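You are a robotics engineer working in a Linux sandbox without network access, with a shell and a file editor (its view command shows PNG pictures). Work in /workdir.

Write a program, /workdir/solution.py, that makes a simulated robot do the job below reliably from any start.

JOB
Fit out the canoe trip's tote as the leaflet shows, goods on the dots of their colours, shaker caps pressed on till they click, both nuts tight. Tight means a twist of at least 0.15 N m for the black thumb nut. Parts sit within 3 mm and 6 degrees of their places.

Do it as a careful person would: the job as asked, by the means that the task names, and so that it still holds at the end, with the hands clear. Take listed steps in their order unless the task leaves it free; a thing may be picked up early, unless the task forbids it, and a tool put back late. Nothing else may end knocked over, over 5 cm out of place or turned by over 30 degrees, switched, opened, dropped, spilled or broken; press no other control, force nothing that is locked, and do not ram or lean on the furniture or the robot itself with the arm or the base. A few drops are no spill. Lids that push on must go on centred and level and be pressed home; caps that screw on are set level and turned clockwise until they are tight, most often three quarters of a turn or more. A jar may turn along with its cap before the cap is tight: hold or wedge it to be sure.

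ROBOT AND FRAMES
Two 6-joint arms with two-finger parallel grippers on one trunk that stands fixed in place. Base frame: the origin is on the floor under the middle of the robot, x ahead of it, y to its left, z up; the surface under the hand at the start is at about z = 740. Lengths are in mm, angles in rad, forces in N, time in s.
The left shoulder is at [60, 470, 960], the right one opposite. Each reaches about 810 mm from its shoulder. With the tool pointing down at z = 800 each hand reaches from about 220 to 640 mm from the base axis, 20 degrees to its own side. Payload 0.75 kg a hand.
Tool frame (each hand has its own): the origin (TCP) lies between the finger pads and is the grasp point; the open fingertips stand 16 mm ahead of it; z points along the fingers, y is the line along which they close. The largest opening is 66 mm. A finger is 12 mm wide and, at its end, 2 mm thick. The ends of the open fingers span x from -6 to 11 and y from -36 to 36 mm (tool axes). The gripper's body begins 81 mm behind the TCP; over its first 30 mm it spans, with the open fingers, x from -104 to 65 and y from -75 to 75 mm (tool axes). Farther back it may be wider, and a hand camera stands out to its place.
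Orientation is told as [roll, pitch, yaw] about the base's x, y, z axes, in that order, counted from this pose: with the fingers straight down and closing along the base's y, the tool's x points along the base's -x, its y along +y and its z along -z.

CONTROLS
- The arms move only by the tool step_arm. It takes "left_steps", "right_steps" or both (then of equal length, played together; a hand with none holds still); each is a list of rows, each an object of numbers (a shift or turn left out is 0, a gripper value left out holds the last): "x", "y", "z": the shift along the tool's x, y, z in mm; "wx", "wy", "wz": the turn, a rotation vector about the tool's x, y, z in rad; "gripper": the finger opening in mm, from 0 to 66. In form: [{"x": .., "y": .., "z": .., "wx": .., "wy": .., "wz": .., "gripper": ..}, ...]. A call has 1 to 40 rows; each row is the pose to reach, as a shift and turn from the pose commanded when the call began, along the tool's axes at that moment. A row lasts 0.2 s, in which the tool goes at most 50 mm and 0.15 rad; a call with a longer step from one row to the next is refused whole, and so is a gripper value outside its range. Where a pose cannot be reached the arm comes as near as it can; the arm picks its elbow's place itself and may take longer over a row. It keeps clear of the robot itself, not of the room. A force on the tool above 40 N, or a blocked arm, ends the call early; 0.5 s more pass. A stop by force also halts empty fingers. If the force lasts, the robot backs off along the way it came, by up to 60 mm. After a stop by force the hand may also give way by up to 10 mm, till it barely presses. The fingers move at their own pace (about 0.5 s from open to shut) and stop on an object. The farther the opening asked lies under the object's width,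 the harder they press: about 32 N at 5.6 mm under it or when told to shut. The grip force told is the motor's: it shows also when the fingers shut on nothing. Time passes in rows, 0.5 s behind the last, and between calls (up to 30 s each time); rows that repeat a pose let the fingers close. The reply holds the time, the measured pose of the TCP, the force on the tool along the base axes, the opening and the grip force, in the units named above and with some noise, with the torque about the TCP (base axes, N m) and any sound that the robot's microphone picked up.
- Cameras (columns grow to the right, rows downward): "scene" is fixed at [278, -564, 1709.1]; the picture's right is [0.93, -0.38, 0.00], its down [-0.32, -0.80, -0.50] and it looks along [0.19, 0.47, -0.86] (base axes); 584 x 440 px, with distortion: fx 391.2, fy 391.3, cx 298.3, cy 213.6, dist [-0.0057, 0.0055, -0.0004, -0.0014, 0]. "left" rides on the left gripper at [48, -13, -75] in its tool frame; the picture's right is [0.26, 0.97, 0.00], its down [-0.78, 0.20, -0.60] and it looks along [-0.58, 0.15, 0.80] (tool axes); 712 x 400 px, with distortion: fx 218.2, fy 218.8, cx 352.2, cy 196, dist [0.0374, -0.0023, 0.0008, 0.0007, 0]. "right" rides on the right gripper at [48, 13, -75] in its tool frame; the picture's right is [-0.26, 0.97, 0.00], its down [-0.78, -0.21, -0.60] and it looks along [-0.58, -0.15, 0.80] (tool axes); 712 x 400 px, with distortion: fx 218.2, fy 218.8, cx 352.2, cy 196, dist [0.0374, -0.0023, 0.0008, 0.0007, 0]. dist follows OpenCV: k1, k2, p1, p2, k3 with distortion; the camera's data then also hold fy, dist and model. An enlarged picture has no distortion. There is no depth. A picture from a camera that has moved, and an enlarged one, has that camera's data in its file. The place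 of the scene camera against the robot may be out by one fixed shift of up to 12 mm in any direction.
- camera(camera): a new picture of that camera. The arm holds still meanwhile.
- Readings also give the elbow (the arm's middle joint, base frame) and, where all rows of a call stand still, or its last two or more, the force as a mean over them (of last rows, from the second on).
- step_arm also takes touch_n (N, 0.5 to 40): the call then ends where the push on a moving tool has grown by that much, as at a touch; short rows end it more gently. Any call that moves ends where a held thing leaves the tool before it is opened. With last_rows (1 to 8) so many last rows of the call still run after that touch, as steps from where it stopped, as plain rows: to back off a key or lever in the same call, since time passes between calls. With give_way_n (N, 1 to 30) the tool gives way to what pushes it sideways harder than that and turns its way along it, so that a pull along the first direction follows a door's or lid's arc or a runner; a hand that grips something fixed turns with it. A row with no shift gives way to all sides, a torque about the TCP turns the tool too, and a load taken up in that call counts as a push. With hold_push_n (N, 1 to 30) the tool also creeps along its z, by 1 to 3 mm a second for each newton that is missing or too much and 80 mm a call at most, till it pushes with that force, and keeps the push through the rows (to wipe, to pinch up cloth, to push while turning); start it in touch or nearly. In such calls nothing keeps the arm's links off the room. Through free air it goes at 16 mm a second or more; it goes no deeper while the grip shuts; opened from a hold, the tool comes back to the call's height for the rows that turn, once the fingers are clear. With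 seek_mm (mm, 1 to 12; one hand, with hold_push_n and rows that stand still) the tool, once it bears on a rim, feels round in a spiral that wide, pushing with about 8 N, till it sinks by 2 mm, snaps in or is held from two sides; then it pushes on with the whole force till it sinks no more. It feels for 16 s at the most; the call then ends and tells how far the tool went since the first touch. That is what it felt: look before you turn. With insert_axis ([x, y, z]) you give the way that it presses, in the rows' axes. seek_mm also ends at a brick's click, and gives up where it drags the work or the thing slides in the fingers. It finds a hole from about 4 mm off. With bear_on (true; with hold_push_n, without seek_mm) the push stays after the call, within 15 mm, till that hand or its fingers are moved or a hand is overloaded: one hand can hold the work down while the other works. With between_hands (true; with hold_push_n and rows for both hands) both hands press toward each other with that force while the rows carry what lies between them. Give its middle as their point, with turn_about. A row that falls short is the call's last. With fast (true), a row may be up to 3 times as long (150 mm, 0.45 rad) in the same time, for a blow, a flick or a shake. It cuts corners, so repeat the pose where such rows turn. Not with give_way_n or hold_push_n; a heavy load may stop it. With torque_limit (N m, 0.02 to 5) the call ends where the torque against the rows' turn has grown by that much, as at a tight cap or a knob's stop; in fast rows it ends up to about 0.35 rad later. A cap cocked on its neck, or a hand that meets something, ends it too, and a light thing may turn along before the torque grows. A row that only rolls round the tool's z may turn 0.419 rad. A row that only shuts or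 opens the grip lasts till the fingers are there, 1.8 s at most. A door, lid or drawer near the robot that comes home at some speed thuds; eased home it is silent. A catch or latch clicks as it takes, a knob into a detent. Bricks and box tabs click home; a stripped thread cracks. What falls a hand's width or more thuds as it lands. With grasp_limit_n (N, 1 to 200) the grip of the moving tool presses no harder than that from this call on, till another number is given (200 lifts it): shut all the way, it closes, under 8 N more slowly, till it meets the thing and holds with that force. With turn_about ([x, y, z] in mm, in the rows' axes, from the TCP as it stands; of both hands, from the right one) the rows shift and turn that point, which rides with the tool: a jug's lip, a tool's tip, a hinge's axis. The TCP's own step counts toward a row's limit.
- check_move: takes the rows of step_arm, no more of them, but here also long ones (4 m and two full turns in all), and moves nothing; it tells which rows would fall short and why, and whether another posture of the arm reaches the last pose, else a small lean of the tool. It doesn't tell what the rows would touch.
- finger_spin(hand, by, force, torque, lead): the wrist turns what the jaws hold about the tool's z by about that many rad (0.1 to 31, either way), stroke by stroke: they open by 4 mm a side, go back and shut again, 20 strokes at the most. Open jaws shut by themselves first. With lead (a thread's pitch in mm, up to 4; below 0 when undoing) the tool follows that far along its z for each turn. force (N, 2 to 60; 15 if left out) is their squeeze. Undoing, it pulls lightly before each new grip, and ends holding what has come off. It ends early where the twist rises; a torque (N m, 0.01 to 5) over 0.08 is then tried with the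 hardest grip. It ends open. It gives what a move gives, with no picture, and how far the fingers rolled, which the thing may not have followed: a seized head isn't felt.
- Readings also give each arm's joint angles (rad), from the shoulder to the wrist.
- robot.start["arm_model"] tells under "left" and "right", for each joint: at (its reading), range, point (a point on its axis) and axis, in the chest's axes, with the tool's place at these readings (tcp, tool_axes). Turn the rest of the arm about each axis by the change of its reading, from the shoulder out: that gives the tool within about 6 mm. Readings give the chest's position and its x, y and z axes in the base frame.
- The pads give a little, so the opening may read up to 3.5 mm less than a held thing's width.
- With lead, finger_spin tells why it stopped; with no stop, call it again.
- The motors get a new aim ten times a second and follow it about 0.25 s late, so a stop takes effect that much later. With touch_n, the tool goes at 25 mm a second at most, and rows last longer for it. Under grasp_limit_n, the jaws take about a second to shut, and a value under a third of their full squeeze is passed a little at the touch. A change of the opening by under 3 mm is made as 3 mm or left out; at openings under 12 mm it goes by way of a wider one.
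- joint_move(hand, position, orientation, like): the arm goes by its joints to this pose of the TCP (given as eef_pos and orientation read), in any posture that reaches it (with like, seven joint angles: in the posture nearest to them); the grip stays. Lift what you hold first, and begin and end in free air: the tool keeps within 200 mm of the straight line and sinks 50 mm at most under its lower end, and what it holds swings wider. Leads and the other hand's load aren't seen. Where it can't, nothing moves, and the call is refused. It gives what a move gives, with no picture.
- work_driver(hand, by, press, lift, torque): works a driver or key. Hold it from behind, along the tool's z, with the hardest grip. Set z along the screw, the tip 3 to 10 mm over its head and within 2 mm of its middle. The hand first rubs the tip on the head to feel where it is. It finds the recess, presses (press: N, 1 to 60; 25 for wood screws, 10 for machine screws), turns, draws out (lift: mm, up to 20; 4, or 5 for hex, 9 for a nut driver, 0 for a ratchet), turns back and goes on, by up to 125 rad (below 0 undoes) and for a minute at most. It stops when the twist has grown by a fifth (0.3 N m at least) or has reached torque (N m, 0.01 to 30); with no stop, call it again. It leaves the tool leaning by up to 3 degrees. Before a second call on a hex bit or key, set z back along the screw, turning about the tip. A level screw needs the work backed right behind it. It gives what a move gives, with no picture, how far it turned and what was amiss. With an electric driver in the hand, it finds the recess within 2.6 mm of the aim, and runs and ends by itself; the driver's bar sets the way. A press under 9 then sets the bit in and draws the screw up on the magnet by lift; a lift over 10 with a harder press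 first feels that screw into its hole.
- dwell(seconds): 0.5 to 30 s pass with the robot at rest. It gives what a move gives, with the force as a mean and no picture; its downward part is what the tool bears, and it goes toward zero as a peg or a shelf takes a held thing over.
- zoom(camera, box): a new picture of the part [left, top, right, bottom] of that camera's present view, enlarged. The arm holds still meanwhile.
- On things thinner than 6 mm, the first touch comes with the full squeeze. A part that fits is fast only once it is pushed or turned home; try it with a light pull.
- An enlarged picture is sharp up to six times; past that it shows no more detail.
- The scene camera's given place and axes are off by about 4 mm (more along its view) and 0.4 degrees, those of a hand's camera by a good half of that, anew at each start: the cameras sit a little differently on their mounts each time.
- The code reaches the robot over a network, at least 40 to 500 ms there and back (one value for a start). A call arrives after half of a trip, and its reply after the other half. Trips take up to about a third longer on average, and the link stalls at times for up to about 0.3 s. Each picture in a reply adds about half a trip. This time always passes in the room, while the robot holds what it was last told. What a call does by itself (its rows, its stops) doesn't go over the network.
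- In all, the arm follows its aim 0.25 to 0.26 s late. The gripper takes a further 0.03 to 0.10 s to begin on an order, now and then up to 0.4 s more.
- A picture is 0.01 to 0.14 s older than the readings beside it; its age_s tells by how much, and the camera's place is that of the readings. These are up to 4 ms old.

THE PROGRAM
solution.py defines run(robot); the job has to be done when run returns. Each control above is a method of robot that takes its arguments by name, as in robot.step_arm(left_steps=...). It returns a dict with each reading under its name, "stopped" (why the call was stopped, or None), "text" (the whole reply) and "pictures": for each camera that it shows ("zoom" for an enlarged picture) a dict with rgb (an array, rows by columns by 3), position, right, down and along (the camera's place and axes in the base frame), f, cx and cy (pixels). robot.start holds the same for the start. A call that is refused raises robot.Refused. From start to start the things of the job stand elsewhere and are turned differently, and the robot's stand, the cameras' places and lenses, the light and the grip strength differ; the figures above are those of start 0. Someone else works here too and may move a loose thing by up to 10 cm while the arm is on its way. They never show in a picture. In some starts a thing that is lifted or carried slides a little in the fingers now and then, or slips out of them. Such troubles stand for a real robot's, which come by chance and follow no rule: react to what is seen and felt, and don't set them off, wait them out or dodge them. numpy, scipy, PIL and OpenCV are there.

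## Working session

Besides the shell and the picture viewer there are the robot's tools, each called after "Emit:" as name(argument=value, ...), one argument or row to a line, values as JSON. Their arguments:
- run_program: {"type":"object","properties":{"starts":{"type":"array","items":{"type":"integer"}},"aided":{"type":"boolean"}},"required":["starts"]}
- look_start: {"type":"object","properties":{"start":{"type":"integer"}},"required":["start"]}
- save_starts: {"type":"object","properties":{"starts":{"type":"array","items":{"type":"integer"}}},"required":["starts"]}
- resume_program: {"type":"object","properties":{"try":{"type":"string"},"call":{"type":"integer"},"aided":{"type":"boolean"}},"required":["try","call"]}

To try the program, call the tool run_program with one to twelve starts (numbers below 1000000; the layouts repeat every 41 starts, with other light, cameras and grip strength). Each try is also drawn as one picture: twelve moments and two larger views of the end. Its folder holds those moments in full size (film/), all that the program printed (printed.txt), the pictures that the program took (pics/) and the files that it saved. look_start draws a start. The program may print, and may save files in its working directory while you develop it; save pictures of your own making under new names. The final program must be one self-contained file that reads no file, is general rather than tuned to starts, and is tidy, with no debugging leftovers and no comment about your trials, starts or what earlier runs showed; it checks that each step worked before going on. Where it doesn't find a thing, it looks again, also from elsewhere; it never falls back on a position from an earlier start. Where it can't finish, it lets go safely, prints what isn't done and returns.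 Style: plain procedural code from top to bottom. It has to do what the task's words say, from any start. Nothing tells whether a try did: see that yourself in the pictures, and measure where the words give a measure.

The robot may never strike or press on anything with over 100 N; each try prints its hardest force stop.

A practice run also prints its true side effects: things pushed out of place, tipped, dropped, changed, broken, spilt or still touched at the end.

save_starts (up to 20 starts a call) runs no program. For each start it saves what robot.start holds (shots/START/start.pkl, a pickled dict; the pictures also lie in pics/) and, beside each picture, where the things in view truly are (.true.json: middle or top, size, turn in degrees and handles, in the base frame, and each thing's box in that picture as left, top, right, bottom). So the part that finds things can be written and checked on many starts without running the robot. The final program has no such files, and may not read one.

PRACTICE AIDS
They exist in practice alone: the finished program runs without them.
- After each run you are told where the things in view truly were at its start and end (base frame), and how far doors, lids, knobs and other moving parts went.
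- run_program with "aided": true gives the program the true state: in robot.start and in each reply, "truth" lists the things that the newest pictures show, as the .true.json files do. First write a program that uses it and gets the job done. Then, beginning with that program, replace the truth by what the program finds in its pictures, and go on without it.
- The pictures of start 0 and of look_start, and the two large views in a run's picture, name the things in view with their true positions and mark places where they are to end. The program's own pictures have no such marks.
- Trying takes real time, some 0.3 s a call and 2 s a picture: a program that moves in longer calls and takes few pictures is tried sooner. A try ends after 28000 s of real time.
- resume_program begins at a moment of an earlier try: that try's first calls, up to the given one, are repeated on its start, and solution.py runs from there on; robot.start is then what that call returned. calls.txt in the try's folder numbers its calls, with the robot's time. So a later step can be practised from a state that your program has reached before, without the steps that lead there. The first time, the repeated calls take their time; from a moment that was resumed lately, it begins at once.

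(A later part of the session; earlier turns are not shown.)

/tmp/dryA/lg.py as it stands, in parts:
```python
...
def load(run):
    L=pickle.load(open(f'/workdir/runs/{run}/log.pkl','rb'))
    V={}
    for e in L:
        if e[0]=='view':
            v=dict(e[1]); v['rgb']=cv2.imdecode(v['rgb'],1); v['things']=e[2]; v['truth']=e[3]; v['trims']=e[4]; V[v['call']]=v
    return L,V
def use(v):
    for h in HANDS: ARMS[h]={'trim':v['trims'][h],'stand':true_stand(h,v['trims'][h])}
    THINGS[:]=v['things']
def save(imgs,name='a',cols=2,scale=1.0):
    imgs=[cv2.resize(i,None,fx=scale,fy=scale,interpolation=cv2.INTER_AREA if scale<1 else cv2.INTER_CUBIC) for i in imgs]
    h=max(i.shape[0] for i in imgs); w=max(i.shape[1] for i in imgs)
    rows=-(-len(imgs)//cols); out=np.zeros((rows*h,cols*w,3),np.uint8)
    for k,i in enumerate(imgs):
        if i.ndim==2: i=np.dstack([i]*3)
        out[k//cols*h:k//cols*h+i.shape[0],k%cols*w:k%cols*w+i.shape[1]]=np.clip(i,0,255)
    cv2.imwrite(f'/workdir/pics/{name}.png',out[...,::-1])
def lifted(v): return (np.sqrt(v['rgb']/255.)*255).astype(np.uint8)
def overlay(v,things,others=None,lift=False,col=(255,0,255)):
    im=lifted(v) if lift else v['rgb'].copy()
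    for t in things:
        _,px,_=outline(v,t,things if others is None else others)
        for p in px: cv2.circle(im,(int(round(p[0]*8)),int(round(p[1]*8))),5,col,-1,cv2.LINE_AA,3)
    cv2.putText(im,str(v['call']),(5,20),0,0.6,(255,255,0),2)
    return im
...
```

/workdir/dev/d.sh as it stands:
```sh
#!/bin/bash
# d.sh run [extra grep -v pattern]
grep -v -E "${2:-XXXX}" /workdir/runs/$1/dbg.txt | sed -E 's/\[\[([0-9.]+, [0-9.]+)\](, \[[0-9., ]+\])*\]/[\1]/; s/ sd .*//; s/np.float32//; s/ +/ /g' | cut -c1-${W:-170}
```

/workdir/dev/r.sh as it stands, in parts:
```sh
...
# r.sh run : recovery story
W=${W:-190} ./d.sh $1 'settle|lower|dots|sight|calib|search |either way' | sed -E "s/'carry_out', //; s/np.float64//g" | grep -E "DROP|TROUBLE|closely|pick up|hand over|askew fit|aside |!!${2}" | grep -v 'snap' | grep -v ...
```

```bash
cd /workdir/dev && cat q64.py | head -40; cat q59.py | head -50; python3 q64.py 061_start228:204 061_start228:220 061_start228:249 061_start228:186 2>&1 | head -40
```

```text
from lg import *
for run,c in [a.split(':') for a in sys.argv[1:]]:
    L,V=load(run); c=int(c); vs=[V[k] for k in sorted(V) if k>=c][:2]
    v=vs[0]; enter(v); t=held_of(v); tote=named('tote')[0]; h=v['hand']
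    print(run,v['call'],h,t['name'],'grip',np.round(six(inverse(t['in hand'])),1),'q',np.round(v['q'],2))
    for p in arm_parts(h,v['q'],v['width'])[:3]: print('  ',p['kind'],[(o['name'],round(room_for([p],solids_of([o])),1)) for o in all_but(THINGS,t) if room_for([p],solids_of([o]))<12])
    print('   stud tops in tool',np.round(apply(inverse(v['tool'])@tote['pose'],[(-STUD_X,0,STUD),(STUD_X,0,STUD)]),1).tolist())
from lg import *
run,name=sys.argv[1],sys.argv[2]; calls=[int(c) for c in sys.argv[3].split(',')]; R=float(sys.argv[4]) if len(sys.argv)>4 else 75
L,V=load(run); ims=[]
for c in calls:
    if c not in V: print('no',c,[k for k in V if abs(k-c)<4]); continue
    v=V[c]; use(v); ts=[t for t in v['things'] if t['name']==name]
    t=min(ts,key=lambda t:np.linalg.norm(t['pose'][:3,3]-v['tool'][:3,3])); m=middle_of(t)[:3,3] if t['kind'] in HOLDS else t['pose'][:3,3]
    d=np.linalg.norm(v['pose'][:3,3]-m); p=project(v,m[None])[0]; r=R*v['f']/d
    im=overlay(v,[t],v['things'],lift=True) if os.environ.get('OV') else lifted(v)
    M=np.array([[200/r,0,200-p[0]*200/r],[0,200/r,200-p[1]*200/r]])
    im=cv2.warpAffine(im,M,(400,400),flags=cv2.INTER_CUBIC); cv2.putText(im,str(c),(5,20),0,0.6,(255,255,0),2); ims.append(im)
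save(ims,cols=4 if len(ims)>3 else 3)
061_start228 204 left long divider grip [  22.9    0.2   54.5   -0.  -172.2    0.3] q [ 1.03  0.95  0.82 -0.09  1.5  -0.49]
   finger+ []
   finger- []
   left palm [('tote', 4.1)]
   stud tops in tool [[180.1, -0.3, -70.9], [-110.6, -0.6, -107.4]]
061_start228 220 left long divider grip [ 2.290e+01  2.000e-01  5.420e+01 -1.000e-01 -1.721e+02  1.000e-01] q [ 1.04  0.96  0.8  -0.09  1.51 -0.49]
   finger+ []
   finger- []
   left palm [('tote', 3.2)]
   stud tops in tool [[180.6, 0.1, -68.2], [-109.9, -0.1, -106.6]]
061_start228 249 left long divider grip [ 2.340e+01  2.000e-01  5.430e+01  0.000e+00 -1.701e+02  1.000e-01] q [ 1.04  0.99  0.72 -0.11  1.59 -0.48]
   finger+ []
   finger- []
   left palm [('tote', 0.3)]
   stud tops in tool [[181.9, 1.1, -53.1], [-107.1, 0.6, -101.4]]
061_start228 186 left long divider grip [  22.3    0.2   54.6    0.  -174.9    0.2] q [ 1.02  0.93  0.91 -0.06  1.39 -0.5 ]
   finger+ []
   finger- []
   left palm [('tote', 5.6)]
   stud tops in tool [[177.9, 2.7, -92.7], [-114.1, -1.1, -117.2]]
```

```bash
cd /workdir/dev && cat src/03_shapes.py
```

```text
# ---------------------------------------------------------------- shapes
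# A shape holds convex solids (as planes), points on its sharp edges with their directions, and barrels:
# round parts (one end, its radius, the other end, its radius) whose outline depends on the view.

PLANES = 20
FLOOR = 9.0
WALL = 52.0
POST = 150.0
STUD = 176.0
STUD_X = 146.5
PITCH = 66.0
DOT_RADIUS = 16.75
RACK_ROWS = (0.0, 40.0, 80.0, 120.0)
GOODS = {
    "oil flask": ("flask", -1.5, 0.5, (0.09, 0.08, -0.56)),
    "syrup flask": ("flask", -0.5, 0.5, (0.01, -0.41, -0.69)),
    "soap flask": ("flask", 0.5, 0.5, (-0.90, -0.32, 0.37)),
    "match tin": ("tin", 1.5, 0.5, (-0.28, -0.10, 0.23)),
    "salt shaker": ("shaker", -1.5, -0.5, (0.32, 0.49, 0.74)),
    "pepper shaker": ("shaker", -0.5, -0.5, (-0.87, -0.71, -0.40)),
    "cinnamon shaker": ("shaker", 0.5, -0.5, (-0.23, -0.51, -0.54)),
    "chili shaker": ("shaker", 1.5, -0.5, (-0.01, -0.83, -0.67)),
}
DOTS = np.array([(column * PITCH, row * PITCH, FLOOR) for _, column, row, _ in GOODS.values()])
DOT_TINTS = np.array([tint for *_, tint in GOODS.values()])


def hull(corners):
    corners = np.asarray(corners, float)
    planes = ConvexHull(corners).equations
    planes = planes[np.unique(np.round(planes * (200, 200, 200, 5)), axis=0, return_index=True)[1]]
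    assert len(planes) <= PLANES, len(planes)  #DBG
    middle = (corners.min(0) + corners.max(0)) / 2
    return np.resize(planes, (PLANES, 4)), middle, np.linalg.norm(corners - middle, axis=1).max(), corners


def block(xs, ys, zs):
    return hull([(x, y, z) for x in xs for y in ys for z in zs])


def drum(x, y, z0, r0, z1, r1):
    turns = np.arange(16) * math.pi / 8
    return hull([(x + r * math.cos(a), y + r * math.sin(a), z) for z, r in ((z0, r0), (z1, r1)) for a in turns])


def edge(*corners):
    rows = []
    for a, b in zip(np.array(corners, float), np.array(corners[1:], float)):
        length = np.linalg.norm(b - a)
        count = max(1, round(length))
        rows += [np.concatenate([a + (b - a) * (i + 0.5) / count, (b - a) / length]) for i in range(count)]
    return np.array(rows)


def ring(x, y, z, radius):
    a = np.linspace(0, 2 * math.pi, max(12, round(2 * math.pi * radius)), endpoint=False)
    return np.column_stack([x + radius * np.cos(a), y + radius * np.sin(a), 0 * a + z, -np.sin(a), np.cos(a), 0 * a])


def shape(solids, edges=(), barrels=()):
    planes, middles, radii, corners = zip(*solids)
    return {"planes": np.array(planes), "middles": np.array(middles), "radii": np.array(radii), "corners": corners,
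            "barrels": list(barrels), "edges": np.vstack(list(edges) + [np.zeros((0, 6))])}


def tote_shape():
    solids = [block((-139.5, 139.5), (-73.5, 73.5), (0, FLOOR))]
    edges = [ring(x, y, z + 0.2, DOT_RADIUS) for x, y, z in DOTS] + [edge((-129.5, -68.5, WALL), (129.5, -68.5, WALL))]
    barrels = []
    for s in (-1, 1):
        solids += [block((-139.5, 139.5), (63.5 * s, 73.5 * s), (0, WALL)),
                   block((129.5 * s, 139.5 * s), (-73.5, 73.5), (0, WALL)),
                   hull([(s * STUD_X + u * a, v * b, z) for u in (-1, 1) for v in (-1, 1)
                         for a, b in ((7, 11.8), (5.8, 13)) for z in (4, POST)]),
                   drum(s * STUD_X, 0, POST, 3, STUD, 3)]
        barrels += [((s * STUD_X, 0, POST + 2), 2.9, (s * STUD_X, 0, STUD - 2), 2.9)]
        barrels += [((s * STUD_X + u, v, WALL + 10), 2, (s * STUD_X + u, v, POST - 4), 2)
                    for u in (-5, 5) for v in (-11, 11)]
        edges += [edge((-139, 73.5 * s, WALL), (139, 73.5 * s, WALL))]
        for x in (-PITCH, 0, PITCH):
            for u in (-1, 1):
                edges += [edge((x + 4.3 * u, 63.5 * s, WALL), (x + 4.3 * u, 68.5 * s, WALL)),
                          edge((x + 2.9 * u, 63.5 * s, FLOOR + 10), (x + 2.9 * u, 63.5 * s, WALL - 4))]
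        for a, b in ((-129.5, -70.3), (-61.7, -4.3), (4.3, 61.7), (70.3, 129.5)):
            edges += [edge((a, 63.5 * s, WALL), (b, 63.5 * s, WALL))]
        for v in (-1, 1):
            edges += [edge((129.5 * s, 63.5 * v, WALL), (129.5 * s, 4.3 * v, WALL), (134.5 * s, 4.3 * v, WALL)),
                      edge((139.5 * s, 73 * v, WALL), (139.5 * s, 15 * v, WALL)),
                      edge((129.5 * s, 2.9 * v, FLOOR + 10), (129.5 * s, 2.9 * v, WALL - 4))]
    return shape(solids, edges, barrels)


def turned_shape(profile, rings):
    """A round thing, from the (height, radius) corners of its profile and those that show as rings."""
    parts = [(z0, r0, z1, r1) for (z0, r0), (z1, r1) in zip(profile, profile[1:]) if z1 > z0]
    return shape([drum(0, 0, *part) for part in parts], [ring(0, 0, z, r) for z, r in rings],
                 [((0, 0, z0), r0, (0, 0, z1), r1) for z0, r0, z1, r1 in parts if z1 - z0 > 8])


def divider_shape(half, slots, mouth):
    """A divider whose slots open toward its top (mouth 1) or its foot (mouth -1)."""
    open_z, root_z, shut_z = 30 + 29.8 * mouth, 30 - 0.5 * mouth, 30 - 29.8 * mouth
    ends = [-half] + [x + d for x in slots for d in (-2.9, 2.9)] + [half]
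    solids = [block((-half, half), (-2.5, 2.5), (shut_z, root_z))]
    solids += [block(span, (-2.5, 2.5), (shut_z, open_z)) for span in zip(ends[::2], ends[1::2])]
    edges = [edge((x, -2.5, 59.8), (x, 2.5, 59.8)) for x in (-half, half)]
    for y in (-2.5, 2.5):
        edges += [edge((-half + 2, y, shut_z), (half - 2, y, shut_z))]
        edges += [edge((a + 2, y, open_z), (b - 2, y, open_z)) for a, b in zip(ends[::2], ends[1::2])]
        edges += [edge((x, y, 2), (x, y, 59.8)) for x in (-half, half)]
        edges += [edge((x, y, root_z), (x, y, open_z - 2 * mouth)) for x in ends[1:-1]]
    return shape(solids, edges)


def bar_shape():
    solids = [hull([(x, s * y, 8 + t * z)
                    for x in (-136, 136) for s in (-1, 1) for t in (-1, 1) for y, z in ((11.7, 4.7), (8.7, 7.7))])]
    barrels = [((-130, y, z), 4.7, (130, y, z), 4.7) for y in (-7, 7) for z in (5, 11)]
    edges = []
    for x in (-STUD_X, STUD_X):
        solids.append(drum(x, 0, 0, 13, 16, 13))
        barrels.append(((x, 0, 0), 12.9, (x, 0, 16), 12.9))
        edges += [ring(x, 0, 0, 12.9), ring(x, 0, 16, 12.9)] + [ring(x, 0, 16, 3.67)] * 2
    return shape(solids, edges, barrels)


def finger_shape(s):
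    rows = ((16.5, -2, 8.5, 0, 2), (-35, -21, 23, 4.5, 24.5), (-50, -27, 30, 6.5, 27), (-81, -25, 25, 7.5, 28))
    return shape([hull([(x, s * y, z) for z, x0, x1, y0, y1 in rows for x in (x0, x1) for y in (y0, y1)])])


def palm_shape(s):
    return shape([block((-18, 18), (-75, 75), (-96, -80)), block((38, 65), (-26 * s, 0), (-90, -66)),
                  block((-104, -55), (-21, 21), (-137, -96)), block((-55, 60), (-21, 21), (-130, -96)),
                  drum(0, 0, -230, 45, -130, 45)])


SHAPES = {
    "table": shape([block((0, 690), (-650, 650), (-40, 0))],
                   [edge((350, 650, 0), (0, 650, 0), (0, -650, 0), (350, -650, 0))]),
    "leaflet": shape([hull([(x, y, z) for y in (-212, 212) for x, z in ((0, 0), (152, 263), (200, 0))])],
                     [edge((0, -212, 0), (0, 212, 0)), edge((48.5, -202, 84), (48.5, 202, 84))]),
    "tote": tote_shape(),
    "long divider": divider_shape(133.8, (-PITCH, 0, PITCH), 1),
    "short divider": divider_shape(67.9, (0,), -1),
    "rack": shape([block((-76, 76), (-24, 144), (0, 8))]
                  + [block((28 * s, 52 * s), (y + 3.3 * t, y + 8.3 * t), (0, 22))
                     for s in (-1, 1) for t in (-1, 1) for y in RACK_ROWS]),
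    "bar": bar_shape(),
    "shaker": turned_shape([(0, 23.9), (73.8, 23.9), (73.8, 18), (84, 18)],
                           [(0, 23.9), (73.8, 23.9), (73.8, 18), (84, 18)]),
    "capped shaker": turned_shape([(0, 23.9), (85, 23.9), (85, 22.9), (89, 22.9)],
                                  [(0, 23.9), (74.4, 23.9), (89, 22.9)]),
    "flask": turned_shape([(0, 24.3), (87.8, 24.3), (99.8, 14), (112.7, 14), (113.7, 13)],
                          [(0, 24.3), (87.8, 24.3), (99.8, 14), (113.7, 13)]),
    "tin": turned_shape([(0, 23.3), (84, 23.3), (84, 23.5), (93.5, 23.5), (95, 22)], [(0, 23.3), (84, 23.5), (95, 22)]),
    "cap": turned_shape([(0, 23.8), (10, 23.8), (10, 22.9), (14, 22.9)], [(0, 23.8), (0, 20.0), (14, 22.9)]),
    "nut": turned_shape([(2.4, 13.7), (14.4, 13.6)],
                        [(0, 3.7), (0, 7.8), (2.4, 13.7), (14.4, 13.5), (14.4, 3.37), (14.4, 3.37)]),
    "finger+": finger_shape(1),
    "finger-": finger_shape(-1),
    "left palm": palm_shape(1),
    "right palm": palm_shape(-1),
    "base": shape([block((-300, 168), (-585, 585), (700, 830))]
                  + [drum(x, y, 830, 100, 960, 100) for x, y, _ in SHOULDER.values()]),
    "limb": shape([drum(0, 0, -40, 45, FOREARM, 35)]),
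}


def fingers(T, width):
    return [{"kind": "finger+", "pose": T @ pose((0, width / 2, 0))},
            {"kind": "finger-", "pose": T @ pose((0, -width / 2, 0))}]


def hand_parts(hand, T, width):
    return fingers(T, width) + [{"kind": hand + " palm", "pose": T}]


def arm_parts(hand, q, width):
    """The fingers, the palm and the two limbs of an arm, as things."""
    T = true_tool(hand, q)
    joints = [SHOULDER[hand], links(hand, q)[0], apply(T, (0, 0, -WRIST_TO_TCP))]
    parts = hand_parts(hand, T, width)
    for start, (x, y, z) in zip(joints, np.diff(joints, axis=0)):
        parts.append({"kind": "limb",
                      "pose": pose(start, rot_z(math.atan2(y, x)) @ rot_y(math.atan2(math.hypot(x, y), z)))})
    return parts


def other_arm(hand):
    return arm_parts(OTHER[hand], ARMS[OTHER[hand]]["q"], ARMS[OTHER[hand]]["width"])


def all_but(things, *left_out):
    return [thing for thing in things if not any(thing is one for one in left_out)]


def forget(thing):
    THINGS[:] = all_but(THINGS, thing)


def lose(thing):
    forget(thing)
    MISSING.append(thing)


def lies(thing):
    return thing["pose"][2, 2] < 0.5


def middle_of(thing):
    return thing["pose"] @ pose(HOLDS[thing["kind"]][3] / 2 * UP)


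def upside_down(thing):
    return thing["pose"] @ pose(HOLDS[thing["kind"]][3] * UP, rot_x(math.pi))


def on_its_side(kind, P):
    """The pose of a good that lies with its middle over the level frame P, and its top toward P's x."""
    return P @ pose((-HOLDS[kind][3] / 2, 0, 24), rot_y(math.pi / 2))


def footing(thing):
    """The frame about which a thing on the table may have shifted and turned: its own, or a level one where it lies."""
    return pose(middle_of(thing)[:3, 3]) if lies(thing) else thing["pose"]


def riders_of(thing):
    return [rider for rider in THINGS if rider.get("on") is thing]


def put(thing, T):
    """Give a thing a new pose; what stands on it goes along."""
    for rider in riders_of(thing):
        rider["pose"] = T @ inverse(thing["pose"]) @ rider["pose"]
    thing["pose"] = T


def solids_of(things, grow=0.0):
    """The planes, middles and radii of all solids of these things, in the base frame."""
    planes, middles, radii = [np.zeros((0, PLANES, 4))], [np.zeros((0, 3))], [np.zeros(0)]
    for thing in things:
        form = SHAPES[thing["kind"]]
        planes.append(form["planes"] @ inverse(thing["pose"]) - (0, 0, 0, grow))
        middles.append(apply(thing["pose"], form["middles"]))
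        radii.append(form["radii"] + 2 * abs(grow))
    return np.concatenate(planes), np.concatenate(middles), np.concatenate(radii)


def hidden(points, eye, solids):
    """Which of the points have one of the solids between them and the eye."""
    planes, middles, radii = solids
    rays = points - eye
    length = np.linalg.norm(rays, axis=1, keepdims=True)
    along = np.clip((rays / length) @ (middles - eye).T, 0, length)
    point, solid = np.nonzero(((middles - eye) ** 2).sum(1)
                              - along * (2 * (rays / length) @ (middles - eye).T - along) < radii ** 2)
    near = np.einsum("nkj,nj->nk", planes[solid, :, :3], points[point]) + planes[solid, :, 3]
    far = (planes[..., :3] @ eye + planes[..., 3])[solid]
    cut = near / np.where(near == far, 1e-9, near - far)
    enter = np.where(near > 0, np.where(far > 0, 2.0, cut), 0.0).max(1, initial=0)
    leave = np.where((near <= 0) & (far > 0), cut, 1.0).min(1, initial=1)
    result = np.zeros(len(points), bool)
    result[point[enter < leave]] = True
    return result
```

```bash
cd /workdir/dev && cat src/08_plan.py
```

```text
# ---------------------------------------------------------------- choosing grips

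# For each kind: the places along it and the heights at which the fingers may pinch it, its width there, its top,
# and how high over its seat in the tote it is clear of all around.
HOLDS = {
    "long divider": ((-46, -33, -20, 20, 33, 46), (42,), 5.0, 60.0, 58.0),
    "short divider": ((-44, -36, -28, -21, 21, 28, 36, 44), (42, 49), 5.0, 60.0, 75.0),
    "bar": ((-80, -50, -25, 0, 25, 50, 80), (9.5,), 24.0, 16.0, 41.0),
    "flask": ((0,), (66, 76), 48.6, 114.0, 72.0),
    "tin": ((0,), (66, 76), 46.6, 95.0, 72.0),
    "shaker": ((0,), (60, 67), 47.8, 84.0, 72.0),
    "capped shaker": ((0,), (60, 67, 80), 47.8, 89.0, 72.0),
    "cap": ((0,), (10,), 47.6, 14.0, 35.0),
    "nut": ((0,), (11,), 27.3, 14.4, 30.0),
}
LEANS = np.radians([0, 6, 12, 18, 24, 30, 36, 42, 48, 51, 54, 57, 60, 63, 66])
APPROACH = 55.0


def grip_at(x, z, lean, aside=1.5, cant=0.0):
    """The tool's pose in a thing's frame when the ends of the fingers pinch the point (x, 0, z)."""
    return pose((x, 0, z), rot_x(cant) @ pointing_down(0.0, lean)) @ pose((-aside, 0, -10))


def grips_of(kind):
    """The ways to hold an upright thing, with their costs, the best first; the bar may be held canted."""
    places, heights = HOLDS[kind][:2]
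    grips = []
    for lean, x, z in itertools.product(np.unique([-LEANS, LEANS]), places, heights):
        for cant in (0.0, -0.2, 0.2) if kind == "bar" and abs(lean) < 0.5 else (0.0,):
            low = max(z, 2.0 + 6.5 * math.cos(lean) + 7 * abs(math.sin(lean))) + 12 * abs(cant)
            cost = (lean / 0.6) ** 2 + (x / 90) ** 2 + ((z - heights[0]) / 17) ** 4
            grips.append((cost + 10 * abs(cant), grip_at(x, low, lean, 0.0 if kind == "nut" else 1.5, cant)))
    return sorted(grips, key=lambda grip: grip[0])


def turns_of(kind):
    """The turns about its own axis after which a thing looks the same."""
    return [pose(axes=rot_z(turn)) for turn in np.radians(range(0, 360, 10 if kind in ROUND else 180))]


def site(thing, P, base, among=None):
    """A place on the table or on a base where a thing is taken or left; the fingers go straight up and down by rise."""
    _, heights, width, top, high = HOLDS[thing["kind"]]
    snug = base is not None and base["kind"] != "rack"
    others = all_but(among or THINGS, thing)
    return {"thing": thing, "pose": P, "base": base, "stances": {}, "level": [],
            "opening": min(OPEN, width + (7 if snug else 20 if thing["kind"] in ROUND else 12)),
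            "rise": high if snug else max(30.0, top - heights[0] + 22),
            "solids": solids_of(others), "finger solids": solids_of(all_but(others, *named("table")))}


def source_of(thing):
    return site(thing, thing["pose"], thing.get("on"))


def seat_site(thing, base, seat, among=None):
    """The place where a thing is to end; it has to get there in a hand that isn't canted, a nut in an upright one."""
    return dict(site(thing, base["pose"] @ seat, base, among), level=[0, 1] if thing["kind"] == "nut" else [1])


def room_at(place, hand, q):
    parts = arm_parts(hand, q, place["opening"])
    room = min(room_for(parts[2:3], place["solids"]), off_base(hand, q) - 4)
    return room if room < 0 else min(room, room_for(parts[:2], place["finger solids"]) + 2.5)


def strain(q, room):
    """The cost of a posture with a twisted wrist, with a low shoulder, or with little room around the hand."""
    return 0.08 * max(0.0, 11 - room) + 0.02 * q[5] ** 2 + 0.03 * q[3] ** 2 + 10 * max(0.0, q[1] - 1.13)


def stances(place, hand, grip):
    """The turns of the thing about its axis at which the hand can work at the place with this grip, with costs."""
    key = hand, grip.tobytes()
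    if key not in place["stances"]:
        found = place["stances"][key] = []
        fit_to_work = grip[2, 2] < -0.3 and (np.abs(grip[2, place["level"]]) < 0.08).all()
        for turn in turns_of(place["thing"]["kind"]) if fit_to_work else ():
            P = place["pose"] @ turn
            T = P @ grip
            if np.linalg.norm(apply(T, (0, 0, -WRIST_TO_TCP)) - SHOULDER[hand]) > 620:
                continue
            q, top = joints_for(hand, T, 0.08), joints_for(hand, shifted(T, place["rise"] * UP), 0.02)
            room = -1 if q is None or top is None or np.abs(q - top).max() > 0.9 else room_at(place, hand, q)
            if room > 4.5:
                found.append({"cost": strain(q, room) + 2 * max(0.0, 0.62 - top[2]), "pose": P, "q": q})
    return place["stances"][key]


def suits(places, hand, grip):
    """Whether the hand can work at one of the places with this grip, even if the grip comes out a little off."""
    return any(all(stances(place, hand, shifted(grip, (x, 0, -2))) for x in (-2, 2)) for place in places)


def best_carry(source, target, limit=9.0, hands=HANDS):
    """The best hand, grip and stances for carrying a thing from one place to another; None if there is none."""
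    best = None
    for cost, grip in grips_of(source["thing"]["kind"]):
        for hand in hands:
            if cost < limit and stances(source, hand, grip):
                for b in stances(target, hand, grip):
                    for a in stances(source, hand, grip):
                        total = cost + a["cost"] + b["cost"] + 0.03 * (a["q"][5] - b["q"][5]) ** 2
                        if total < limit:
                            limit = total
                            best = {"cost": total, "hand": hand, "grip": grip, "from": a, "to": b, "onto": target}
    return best


def any_grips(kind):
    """All ways to pinch a thing, with their costs and the width between the fingers.

    Besides the usual ones they come from any side; wooden things may be held across their height, by the fingertips.
    """
    _, heights, width, top, _ = HOLDS[kind]
    grips = [(cost, grip, width) for cost, grip in grips_of(kind)]
    places = np.linspace(-1, 1, 12) * (SPANS[kind][0] - 12) if kind in SPANS else (0,)
    for lean, x in itertools.product(np.radians(range(-180, 180, 12)), places):
        cost = 4 + (x / 70) ** 2
        grips += [(cost + z / 40, grip_at(x, z, lean), width) for z in (top - heights[0], top / 2, heights[0])]
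        for bite, face in itertools.product((2.0, 5.0), (-1, 1)) if kind in SPANS and abs(lean) < 1 else ():
            across = grip_at(x, 6.5 * math.cos(lean) + 7 * abs(math.sin(lean)) - bite, lean)
            grips.append((cost + 3 / bite, pose(top / 2 * UP, rot_x(face * math.pi / 2)) @ across, top))
    return grips


def pick_plan(thing, among=None, places=()):
    """The best hand and grip for a thing that lies askew, with the opening and the width; None if there is none.

    A grip that also suits one of the places is preferred.
    """
    place, turns, choices = site(thing, thing["pose"], None, among), turns_of(thing["kind"]), []
    for cost, grip, width in any_grips(thing["kind"]):
        for turn in turns:
            T = thing["pose"] @ turn @ grip
            if T[2, 2] < -0.4:
                choices.append((cost + 2 * math.acos(max(-1, -T[2, 2])) ** 2 + 3 * T[2, 1] ** 2, turn @ grip, width))
    best, limit, itself = None, 14.0, solids_of([thing])
    for (cost, grip, width), hand in itertools.product(sorted(choices, key=lambda choice: choice[0]), HANDS):
        T, place["opening"] = thing["pose"] @ grip, min(OPEN, width + 14)
        path = [joints_for(hand, T @ pose((0, 0, -back)), 0.03) for back in (0, 25, APPROACH)] if cost < limit else []
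        if path and all(q is not None for q in path):
            *tips, palm = hand_parts(hand, T, place["opening"])
            if (min(apply(tip["pose"], skin_of(tip))[:, 2].min() for tip in tips) > TABLE
                    and room_for([palm], itself) > 8):
                room = min(room_at(place, hand, q) for q in path)
                cost += strain(path[0], room)
                if room > 4 and cost < limit:
                    cost += 0 if not places or suits(places, hand, grip) else 3
                    if cost < limit:
                        best, limit = (hand, grip, place["opening"], width), cost
    return best


def can_take(thing, *without):
    """Whether a hand can lift the thing from where it is, if need be with some others gone."""
    among = all_but(THINGS, *without)
    place = site(thing, thing["pose"], thing.get("on"), among)
    return (pick_plan(thing, among) if thing.get("askew") else best_carry(place, place)) is not None


def free_spots(thing):
    """Poses on the table where the thing would stand well clear of all others."""
    table, skin_points = named("table")[0]["pose"], skin_of(thing)
    yaws, room = ((0.0,), 24) if thing["kind"] in ROUND else (np.radians(range(0, 180, 30)), 16)
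    solids = solids_of(all_but(THINGS, thing, *named("table")))
    spots = [table @ flat(x, y, yaw, 0.0) for x in range(45, 420, 25) for y in range(-575, 576, 25) for yaw in yaws]
    return [flat(*P[:2, 3], yaw_of(P)) for P in spots
            if on_table(apply(P, skin_points), 15, 430) and gap(apply(P, skin_points), solids) > room]


def perches():
    """Flat tops in the tote, on which a cap or a nut may wait for the other hand."""
    tops = {"capped shaker": (0,), "tin": (0,), "bar": (-50, 0, 50)}
    return [pose(apply(rider["pose"], (x, 0, HOLDS[rider["kind"]][3])))
            for rider in riders_of(named("tote")[0]) for x in tops.get(rider["kind"], ())]


def on_table(points, near, far):
    """Whether the points lie over the table, between these distances from its front edge."""
    x, y, _ = apply(inverse(named("table")[0]["pose"]), points).T
    return x.min() > near and x.max() < far and np.abs(y).max() < 625


def meeting(giver, own, grip):
    """The posture, high over the table, in which a hand best offers what it holds to the other's grip; or None."""
    rng, taker, choices = np.random.default_rng(6), OTHER[giver], []
    for _ in range(1500):
        axes = Rotation.from_quat(rng.normal(size=4)).as_matrix()
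        P = pose(rng.uniform((330, -90, 1000), (480, 90, 1100)), axes) @ pose(-(own[:3, 3] + grip[:3, 3]) / 2)
        qs = [joints_for(hand, P @ hold @ pose((0, 0, -back)), 0.15)
              for hand, hold in ((giver, own), (taker, grip)) for back in (0, APPROACH)]
        if all(q is not None for q in qs):
            choices.append((sum((q - (0.7, 0.3, 1.3, 0, 1.2, 0)) ** 2 @ (0.3, 1, 1, 1, 2, 0.15) for q in qs), qs))
    solids = solids_of(all_but(THINGS, ARMS[giver]["held"]))
    for _, (offer, _, take_it, come) in sorted(choices, key=lambda choice: choice[0])[:60]:
        giving = moving_parts(giver, offer)
        taking = [part for q in (take_it, come) for part in arm_parts(taker, q, OPEN)[2:]]
        if (min(room_for(giving + taking, solids), off_base(giver, offer), off_base(taker, come)) > 22
                and room_for(taking, solids_of(giving[2:4])) > 10):
            return offer
    return None


def exchange_plan(giver, places):
    """The other hand's grip on what a hand holds, if possible one fit for one of the places, and where they meet."""
    thing, taker = ARMS[giver]["held"], OTHER[giver]
    own, opening = inverse(thing["in hand"]), min(OPEN, HOLDS[thing["kind"]][2] + 18)
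    solids = solids_of(hand_parts(giver, own, ARMS[giver]["width"])
                       + fingers(own, min(OPEN, ARMS[giver]["width"] + 14)))
    choices = []
    for cost, grip in grips_of(thing["kind"]):
        for turn in turns_of(thing["kind"]):
            *tips, palm = hand_parts(taker, turn @ grip, opening)
            room = min(room_for(tips, solids) + 6, room_for([palm], solids))
            if room > 12:
                choices.append((cost + 0.15 * (FAR - room), grip, turn))
    choices.sort(key=lambda choice: choice[0])
    suited = (choice for choice in choices if suits(places, taker, choice[1]))
    for _, grip, turn in itertools.chain(itertools.islice(suited, 10), choices[:10]):
        offer = meeting(giver, own, turn @ grip)
        if offer is not None and route(giver, ARMS[giver]["aim"], offer):
            return turn @ grip, opening, offer
    raise Trouble(f"the hands find no way to pass the {thing['name']} between them")


def nearest_hand(P):
    return "left" if P[1, 3] > 0 else "right"


def beyond(hand, P):
    """How far a place lies outside the ring in which the hand works upright."""
    distance = np.linalg.norm((P[:3, 3] - SHOULDER[hand])[:2])
    return max(0.0, distance - 555, 330 - distance)


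def relay(source, spots, target, hand, limit):
    """The best carry to one of the first spots from which the hand can lift the thing and go on to any target."""
    best, tried = None, []
    for P in spots:
        if len(tried) < 12 and all(np.linalg.norm(P[:3, 3] - other[:3, 3]) > 45 for other in tried):
            tried.append(P)
            spot = site(source["thing"], P, named("tote")[0] if P[2, 3] > TABLE + WALL else None)
            onward = best_carry(spot, target or spot, limit, [hand])
            there = onward and best_carry(source, spot, (limit - onward["cost"]) / 0.6)
            if there:
                limit, best = 0.6 * there["cost"] + onward["cost"], there
    return best


def next_carry(thing, target):
    """The next carry toward a place: right to it, or to a spot on the table from which the hands manage better."""
    source = source_of(thing)
    direct, first, second = best_carry(source, target), best_carry(source, source), best_carry(target, target)
    if (thing["kind"] not in ROUND or not first or not second
            or direct and direct["cost"] < 0.6 * first["cost"] + second["cost"] + 1):
        return direct
    slack = beyond(first["hand"], source["pose"])
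    spots = free_spots(thing) + (perches() if thing["kind"] in ("cap", "nut") else [])
    spots.sort(key=lambda P: 2 * beyond(second["hand"], P) + max(0.0, beyond(first["hand"], P) - slack)
               + 0.1 * np.linalg.norm(P[:3, 3] - source["pose"][:3, 3]))
    shared = sorted(spots, key=lambda P: sum(beyond(hand, P) ** 2 for hand in HANDS))
    return (relay(source, spots, target, second["hand"], direct["cost"] - 0.8 if direct else 9.0) or direct
            or relay(source, shared, None, second["hand"], 9.0))
```

```bash
cd /workdir/dev && W=200 ./d.sh 061_start228 'dots|sight|calib|search' | awk -F'[][ ]' '$2>=120 && $2<=150' | sed -E "s/np.float64//g" | head -30; echo; W=200 ./d.sh 061_start226 'dots|sight|calib|search' | awk -F'[][ ]' '$2>=765 && $2<=900' | sed -E "s/np.float64//g" | grep -v settle | cut -c1-150 | head -80
```

```text
[123 244s] fit tote 0.88 892 moved [-0.14, -1.41, -0.19, 0.13, 0.08, -0.47]
[123 244s] is at [1.25, -2.24, -0.19, 0.13, 0.08, 0.26]
[123 244s] KEEP k1
[123 244s] plan long divider left 0.1 0.0 False [357.0, 28.74, 748.81]
[125 248s] fit rack 0.92 783 moved [-0.62, -0.03, 0.08, 0.1, 0.0, -0.04]
[125 248s] rider long divider 0.81 [0.08, 0.01, 0.08]
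[130 257s] settle left 3 0.87 [0.42]
[131 258s] gripped long divider 3.9 [0.46, -0.41, -0.32, -0.19, -0.3, 0.08]
[136 272s] held long divider [0.88, 603.0] 0.84 slid [0.39, -0.15, 0.29, -0.22, -0.03, 0.04] base [-0.01, 0.81, -0.24, 0.07, 0.13, 0.02]
[136 272s] at ((43.53311838474499), (67.2153490422478))
[139 275s] held long divider [0.89, 599.0] 0.82 slid [-0.25, -0.07, -0.3, -0.01, -0.03, 0.07] base [0.31, 0.3, -0.41, 0.07, 0.1, -0.07]
[139 275s] at ((6.4671511243888755), (49.146130601337745))
[149 297s] settle left 9 0.73 [0.72, 0.89]
[150 299s] lower 36.0 [2.05, 0.19, 38.71, 0.16, -0.31, 0.05] [0.7, -1.2, 2.8]

[765 1642s] held bar [0.75, 650.0] 0.81 slid [0.09, 0.11, -0.38, -0.05, 0.11, -0.22] base [0.43, 0.12, -0.53, 0.06, 0.08, 0.06]
[765 1642s] held bar [0.75, 651.0] 0.81 slid [0.1, 0.12, -0.4, -0.09, 0.11, -0.23] base [-0.0, 0.02, -0.54, 0.06, 0.09, 0.01]
[765 1642s] at ((2.853409477791974), (42.74041587832619))
[774 1676s] lower 19.0 [0.36, -0.54, 21.88, -0.04, -0.52, -0.21] [3.2, -7.8, 2.5]
[779 1688s] lower 19.0 [-0.37, -0.26, 21.64, -0.02, -0.35, -0.22] [3.9, -7.3, 1.6]
[786 1704s] lower 19.0 [-0.09, -0.21, 20.42, 0.02, -0.3, 0.07] [2.8, -4.5, -0.4]
[788 1704s] held bar [0.74, 640.0] 0.8 slid [-0.06, -0.11, 0.24, -0.08, -1.73, 0.19] base [-0.46, -0.28, -1.04, 0.05, 0.14, -0.01]
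[788 1704s] held bar [0.77, 639.0] 0.8 slid [-0.04, -0.13, 0.25, -0.2, -1.76, 0.22] base [-0.02, -0.0, -1.14, 0.06, 0.17, -0.0]
[788 1704s] at ((0.6386823578218175), (25.636448348933186))
[791 1722s] held bar [0.76, 660.0] 0.79 slid [0.13, 0.17, -0.18, -0.1, 0.06, -0.18] base [0.81, -0.03, -0.47, 0.04, 0.08, 0.02]
[791 1722s] at ((2.3627254641629944), (44.718786514018234))
[791 1722s] TROUBLE the left hand can't reach along its line ['carry_out', 'put_bar', 'slot_in', 'glide']
[791 1722s] KEEP trouble790
[792 1722s] held bar [0.74, 249.0] 0.0 slid [0.1, -0.07, -2.83, 0.0, 1.11, -0.12] base [0.1, -0.07, -2.83, 0.0, 1.11, -0.12]
[795 1734s] held bar [0.89, 262.0] 0.0 slid [-1.51, 0.61, 2.65, -0.04, -0.68, -0.15] base [-1.51, 0.61, 2.65, -0.04, -0.68, -0.15]
[799 1743s] lower -3 [0.54, -0.68, 0.58, 0.22, -0.07, -0.14] [-2.5, 0.5, 11.9]
[847 1808s] plan bar left 0.05 6.0 False [322.52, -30.41, 889.31]
[849 1818s] fit bar 0.79 306 moved [0.99, 0.18, -0.0, 0.04, 0.07, 0.03]
[854 1827s] gripped bar 23.0 [0.15, 0.61, 0.6, -0.04, -0.18, 0.4]
[859 1839s] held bar [0.68, 622.0] 0.85 slid [1.44, -0.82, -0.05, -0.01, -0.77, 0.37] base [-0.53, 0.6, -0.94, 0.07, 0.15, 0.13]
[859 1839s] held bar [0.68, 619.0] 0.84 slid [1.52, -0.93, -0.23, -0.03, -0.75, 0.37] base [-0.01, 0.1, -0.93, 0.07, 0.16, 0.03]
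[859 1839s] at ((3.791793290766462), (31.450325387816633))
[867 1872s] lower 19.0 [-0.64, -1.06, 20.5, 0.14, -0.25, -0.08] [3.6, -7.6, 0.6]
[869 1872s] held bar [0.66, 622.0] 0.83 slid [-0.19, 0.07, 0.07, 0.0, 0.04, 0.03] base [-0.47, -0.11, -0.82, 0.05, 0.19, -0.13]
[869 1872s] held bar [0.65, 622.0] 0.83 slid [-0.17, 0.08, 0.08, 0.01, 0.04, 0.04] base [-0.04, -0.01, -0.85, 0.04, 0.21, -0.01]
[869 1872s] at ((1.1111757653221799), (21.0381070842044))
[870 1891s] lower 6.0 [0.46, 0.1, 19.11, 0.55, -0.66, -0.13] [-2.6, 1.9, 2.6]
[872 1891s] held bar [0.65, 625.0] 0.83 slid [-0.13, 0.01, 0.24, 0.0, 0.0, 0.04] base [0.19, -0.25, -0.96, 0.05, 0.17, 0.05]
[872 1891s] held bar [0.64, 625.0] 0.84 slid [-0.11, 0.01, 0.26, 0.01, -0.01, 0.05] base [-0.03, -0.01, -1.0, 0.04, 0.19, -0.0]
[872 1891s] at ((1.006464751530485), (20.693737338972483))
[875 1908s] held bar [0.67, 630.0] 0.83 slid [-0.04, -0.15, -0.31, -0.12, 0.13, 0.08] base [-0.07, -0.13, -1.2, 0.06, 0.15, -0.08]
[875 1908s] held bar [0.67, 631.0] 0.83 slid [-0.04, -0.16, -0.32, -0.19, 0.13, 0.1] base [-0.03, 0.01, -1.22, 0.06, 0.16, -0.02]
[875 1908s] at ((2.564833932099534), (38.89568228712392))
[883 1941s] lower 19.0 [0.34, -0.04, 23.74, 0.3, -0.37, -0.04] [2.8, -5.2, 2.5]
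[890 1957s] lower 19.0 [-0.25, -0.4, 20.71, 0.1, -0.17, -0.09] [4.2, -7.5, -0.5]
[892 1957s] held bar [0.75, 619.0] 0.83 slid [0.35, -0.23, -0.87, -0.2, -1.0, 0.33] base [0.04, 0.18, -0.68, 0.0, 0.3, 0.15]
[892 1957s] held bar [0.76, 622.0] 0.83 slid [0.44, -0.31, -0.96, -0.41, -1.09, 0.42] base [-0.07, -0.02, -0.78, -0.02, 0.35, -0.02]
[892 1957s] at ((2.560119155670462), (23.833653192619863))
[895 1974s] held bar [0.74, 635.0] 0.82 slid [-0.46, 0.34, 1.01, -0.07, 0.51, -0.32] base [0.55, -0.08, -1.32, 0.05, 0.07, -0.13]
[895 1974s] held bar [0.72, 635.0] 0.83 slid [-0.37, 0.36, 1.01, -0.08, 0.51, -0.34] base [-0.04, -0.0, -1.28, 0.02, 0.08, -0.04]
[895 1974s] at ((2.941920068680592), (37.63531035482799))
```

```bash
cd /workdir/runs/061_start226; ls; sed -n '868,873p' calls.txt | cut -c1-400; cd /workdir/dev; python3 q64.py 061_start226:871 061_start226:787 061_start226:764;  W=200 ./d.sh 061_start226 'dots|sight|calib|search' | awk -F'[][ ]' '$2>=735 && $2<=790' | sed -E "s/np.float64//g" | grep -E 'plan|grip|settle|!!|lower' | cut -c1-150 | head -40; W=200 ./d.sh 061_start226 'dots|sight|calib|search' | awk -F'[][ ]' '$2>=1013 && $2<=1130' | sed -E "s/np.float64//g" | grep -E 'plan|grip|settle|!!|lower' | cut -c1-150 | head -40
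```

```text
calls.txt
dbg.txt
film
film.png
k0.pkl
k1.pkl
k10.pkl
k11.pkl
k12.pkl
k13.pkl
k14.pkl
k15.pkl
k16.pkl
k17.pkl
k18.pkl
k19.pkl
k2.pkl
k20.pkl
k21.pkl
k22.pkl
k3.pkl
k4.pkl
k5.pkl
k6.pkl
k7.pkl
k8.pkl
k9.pkl
log.pkl
pics
printed.txt
solution.py
trouble1012.pkl
trouble790.pkl
868 1872.5 s zoom
869 1872.8 s zoom
870 1890.6 s step_arm
871 1890.8 s zoom
872 1891.1 s zoom
873 1908.2 s step_arm
061_start226 871 left bar grip [  1.8   0.8  19.   -0.  174.5   0. ] q [ 1.07  0.76  0.85  0.    1.49 -0.84]
   finger+ []
   finger- []
   left palm []
   stud tops in tool [[-142.1, -0.3, 27.4], [149.2, -0.8, -3.9]]
061_start226 787 left bar grip [  3.2   1.1  18.5  -0.4 179.1  -1. ] q [ 1.08  0.87  0.64 -0.04  1.67 -0.81]
   finger+ []
   finger- []
   left palm []
   stud tops in tool [[-143.4, -1.4, 15.6], [149.6, 0.4, 10.0]]
061_start226 764 left bar grip [  3.2   1.2  18.9  -0.8 179.3  -0.9] q [ 1.08  0.85  0.62 -0.02  1.71 -0.82]
   finger+ []
   finger- []
   left palm []
   stud tops in tool [[-144.1, 0.7, 37.7], [148.7, 0.6, 27.1]]
[737 1558s] settle left 9 0.78 [-0.14, 0.97]
[738 1560s] lower 19.0 [-0.37, 0.48, 22.25, -0.03, -0.35, -0.02] [2.9, -6.4, 2.0]
[742 1569s] settle left 4 0.55 [-0.65, -0.88]
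[743 1571s] lower 19.0 [-0.17, -0.35, 20.54, 0.15, -0.36, -0.21] [3.2, -7.6, 1.4]
[756 1618s] settle left 7 0.54 [-0.89, -0.94]
[757 1620s] lower 19.0 [0.06, 0.14, 21.53, -0.07, -0.16, 0.05] [3.7, -6.4, 1.4]
[759 1625s] settle left 2 0.5 [-0.95, -1.07]
[760 1626s] lower 19.0 [-0.43, -0.45, 21.12, -0.04, -0.11, -0.22] [3.1, -8.3, 0.1]
[773 1674s] settle left 7 0.83 [-0.84, 0.02]
[774 1676s] lower 19.0 [0.36, -0.54, 21.88, -0.04, -0.52, -0.21] [3.2, -7.8, 2.5]
[778 1686s] settle left 4 0.71 [0.1, 0.88]
[779 1688s] lower 19.0 [-0.37, -0.26, 21.64, -0.02, -0.35, -0.22] [3.9, -7.3, 1.6]
[785 1702s] settle left 6 0.42 [0.08, 0.43]
[786 1704s] lower 19.0 [-0.09, -0.21, 20.42, 0.02, -0.3, 0.07] [2.8, -4.5, -0.4]
[1019 2279s] settle left 2 1.07 [-0.94]
[1020 2281s] lower -3 [-1.54, -0.86, 0.8, -0.1, 0.37, -0.11] [-5.9, 1.5, 13.7]
[1068 2346s] plan bar left 0.05 6.0 False [322.87, -30.57, 889.45]
[1073 2360s] settle left 1 0.62 [-0.68]
[1074 2363s] gripped bar 23.0 [0.42, 1.17, 0.78, 0.18, -0.47, 0.15]
[1087 2408s] settle left 7 0.47 [-1.19, -0.61]
[1088 2410s] lower 19.0 [0.0, 0.41, 23.64, 0.3, -0.31, -0.18] [2.8, -7.2, 4.1]
[1090 2415s] settle left 2 0.57 [0.16, 0.18]
[1091 2417s] lower 19.0 [0.85, -0.73, 21.93, -0.03, -0.61, -0.05] [3.3, -7.1, 1.6]
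[1092 2420s] settle left 1 0.42 [0.17, 0.41]
[1093 2422s] lower 19.0 [0.48, -0.27, 21.68, 0.05, -0.39, -0.06] [4.0, -7.4, 1.2]
[1096 2429s] settle left 3 0.64 [-0.17, -0.27]
[1097 2431s] lower 19.0 [0.1, -0.38, 21.03, -0.08, -0.15, -0.2] [2.1, -6.5, 0.9]
[1100 2448s] lower 6.0 [-0.88, -1.65, 2.78, -0.34, 0.02, -0.2] [-3.3, 4.9, -0.3]
[1103 2465s] lower -3 [-0.26, -0.2, 0.64, 0.07, -0.2, -0.33] [1.5, -2.1, 10.0]
[1107 2484s] plan nut left 0.05 6.0 True [322.2, -29.36, 905.25]
[1116 2507s] settle left 3 0.55 [0.39]
[1117 2509s] gripped nut 26.9 [-1.52, -0.26, -0.23, -0.12, -0.01, -0.07]
[1123 2524s] settle left 3 0.89 [1.35]
[1124 2525s] lower -3 [1.59, 0.63, 0.29, 0.35, -0.29, -0.01] [1.7, -2.1, 10.5]
[1126 2528s] plan nut right 0.32 0.0 False [290.13, -172.3, 905.6]
```

```bash
cd /workdir/dev; cat lg.py | head -60; cat > q65.py <<'EOF'
from lg import *
run=sys.argv[1]; calls=[int(c) for c in sys.argv[2].split(',')]
L,V=load(run); ims=[]
for c in calls:
    if c not in V: print('no',c,[k for k in V if abs(k-c)<4]); continue
    v=V[c]; use(v)
    ts=[t for t in v['things'] if t['name'] in sys.argv[3].split(',')]
    im=overlay(v,ts,v['things'],lift=True) if os.environ.get('OV') else lifted(v)
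    print(c,v['hand'],im.shape)
    ims.append(im)
save(ims,cols=2)
EOF
python3 q65.py 061_start226 871,872 bar
```

```text
"""offline helpers for logs"""
import sys,pickle,os,numpy as np,cv2
sys.path.insert(0,'/workdir')
import solution as S
from solution import *
S.dbg=lambda *a: print(*[np.round(v,2).tolist() if isinstance(v,(np.ndarray,float,np.floating)) else v for v in a])
def load(run):
    L=pickle.load(open(f'/workdir/runs/{run}/log.pkl','rb'))
    V={}
    for e in L:
        if e[0]=='view':
            v=dict(e[1]); v['rgb']=cv2.imdecode(v['rgb'],1); v['things']=e[2]; v['truth']=e[3]; v['trims']=e[4]; V[v['call']]=v
    return L,V
def use(v):
    for h in HANDS: ARMS[h]={'trim':v['trims'][h],'stand':true_stand(h,v['trims'][h])}
    THINGS[:]=v['things']
def save(imgs,name='a',cols=2,scale=1.0):
    imgs=[cv2.resize(i,None,fx=scale,fy=scale,interpolation=cv2.INTER_AREA if scale<1 else cv2.INTER_CUBIC) for i in imgs]
    h=max(i.shape[0] for i in imgs); w=max(i.shape[1] for i in imgs)
    rows=-(-len(imgs)//cols); out=np.zeros((rows*h,cols*w,3),np.uint8)
    for k,i in enumerate(imgs):
        if i.ndim==2: i=np.dstack([i]*3)
        out[k//cols*h:k//cols*h+i.shape[0],k%cols*w:k%cols*w+i.shape[1]]=np.clip(i,0,255)
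    cv2.imwrite(f'/workdir/pics/{name}.png',out[...,::-1])
def lifted(v): return (np.sqrt(v['rgb']/255.)*255).astype(np.uint8)
def overlay(v,things,others=None,lift=False,col=(255,0,255)):
    im=lifted(v) if lift else v['rgb'].copy()
    for t in things:
        _,px,_=outline(v,t,things if others is None else others)
        for p in px: cv2.circle(im,(int(round(p[0]*8)),int(round(p[1]*8))),5,col,-1,cv2.LINE_AA,3)
    cv2.putText(im,str(v['call']),(5,20),0,0.6,(255,255,0),2)
    return im
def rect(v,T,o,a,b,ra,rb,k=4,step=10,lift=True,label=''):
    """image on the plane o + s*a + t*b (frame T); s to the right, t upward"""
    s,t=np.meshgrid(np.arange(ra[0],ra[1],1/k),np.arange(rb[1],rb[0],-1/k))
    P=np.array(o,float)+s[...,None]*np.array(a,float)+t[...,None]*np.array(b,float)
    im=cv2.remap(lifted(v) if lift else v['rgb'],project(v,apply(T,P)).astype(np.float32),None,cv2.INTER_CUBIC)
    ov=im.copy()
    for x in range(int(np.ceil(ra[0]/step))*step,int(ra[1]),step):
        c=int(round((x-ra[0])*k)); cv2.line(ov,(c,0),(c,im.shape[0]),(0,255,255) if x else (255,0,0),1)
    for y in range(int(np.ceil(rb[0]/step))*step,int(rb[1]),step):
        r=int(round((rb[1]-y)*k)); cv2.line(ov,(0,r),(im.shape[1],r),(0,255,255) if y else (255,0,0),1)
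    im=cv2.addWeighted(im,0.7,ov,0.3,0)
    every=step*(1 if step*k>=36 else 2)
    for x in range(int(np.ceil(ra[0]/every))*every,int(ra[1]),every): cv2.putText(im,str(x),(int((x-ra[0])*k)-8,12),0,0.35,(255,255,255),1)
    for y in range(int(np.ceil(rb[0]/every))*every,int(rb[1]),every): cv2.putText(im,str(y),(1,int((rb[1]-y)*k)+4),0,0.35,(255,255,255),1)
    cv2.putText(im,str(v['call'])+label,(30,30),0,0.5,(255,255,0),1)
    return im
def survey_of(run):
    L,V=load(run); vs=[V[c] for c in [e for e in L if e[0]=='survey'][0][1]]; use(vs[-1]); return L,vs
def truth_of(s):
    import json,glob
    d={}
    for f in glob.glob(f'/workdir/shots/{s}/pics/*.true.json'):
        e=json.load(open(f)); e=e if isinstance(e,list) else e.get('things',e)
        for t in e: d[(t['name'],tuple(t['centre']))]=t
    return list(d.values())
def mosaic(vs,z=740,cell=2.5):
    corner=(150,-750); size=(int(800/cell),int(1500/cell))
    st=[]
871 left (398, 712, 3)
872 right (398, 712, 3)
```

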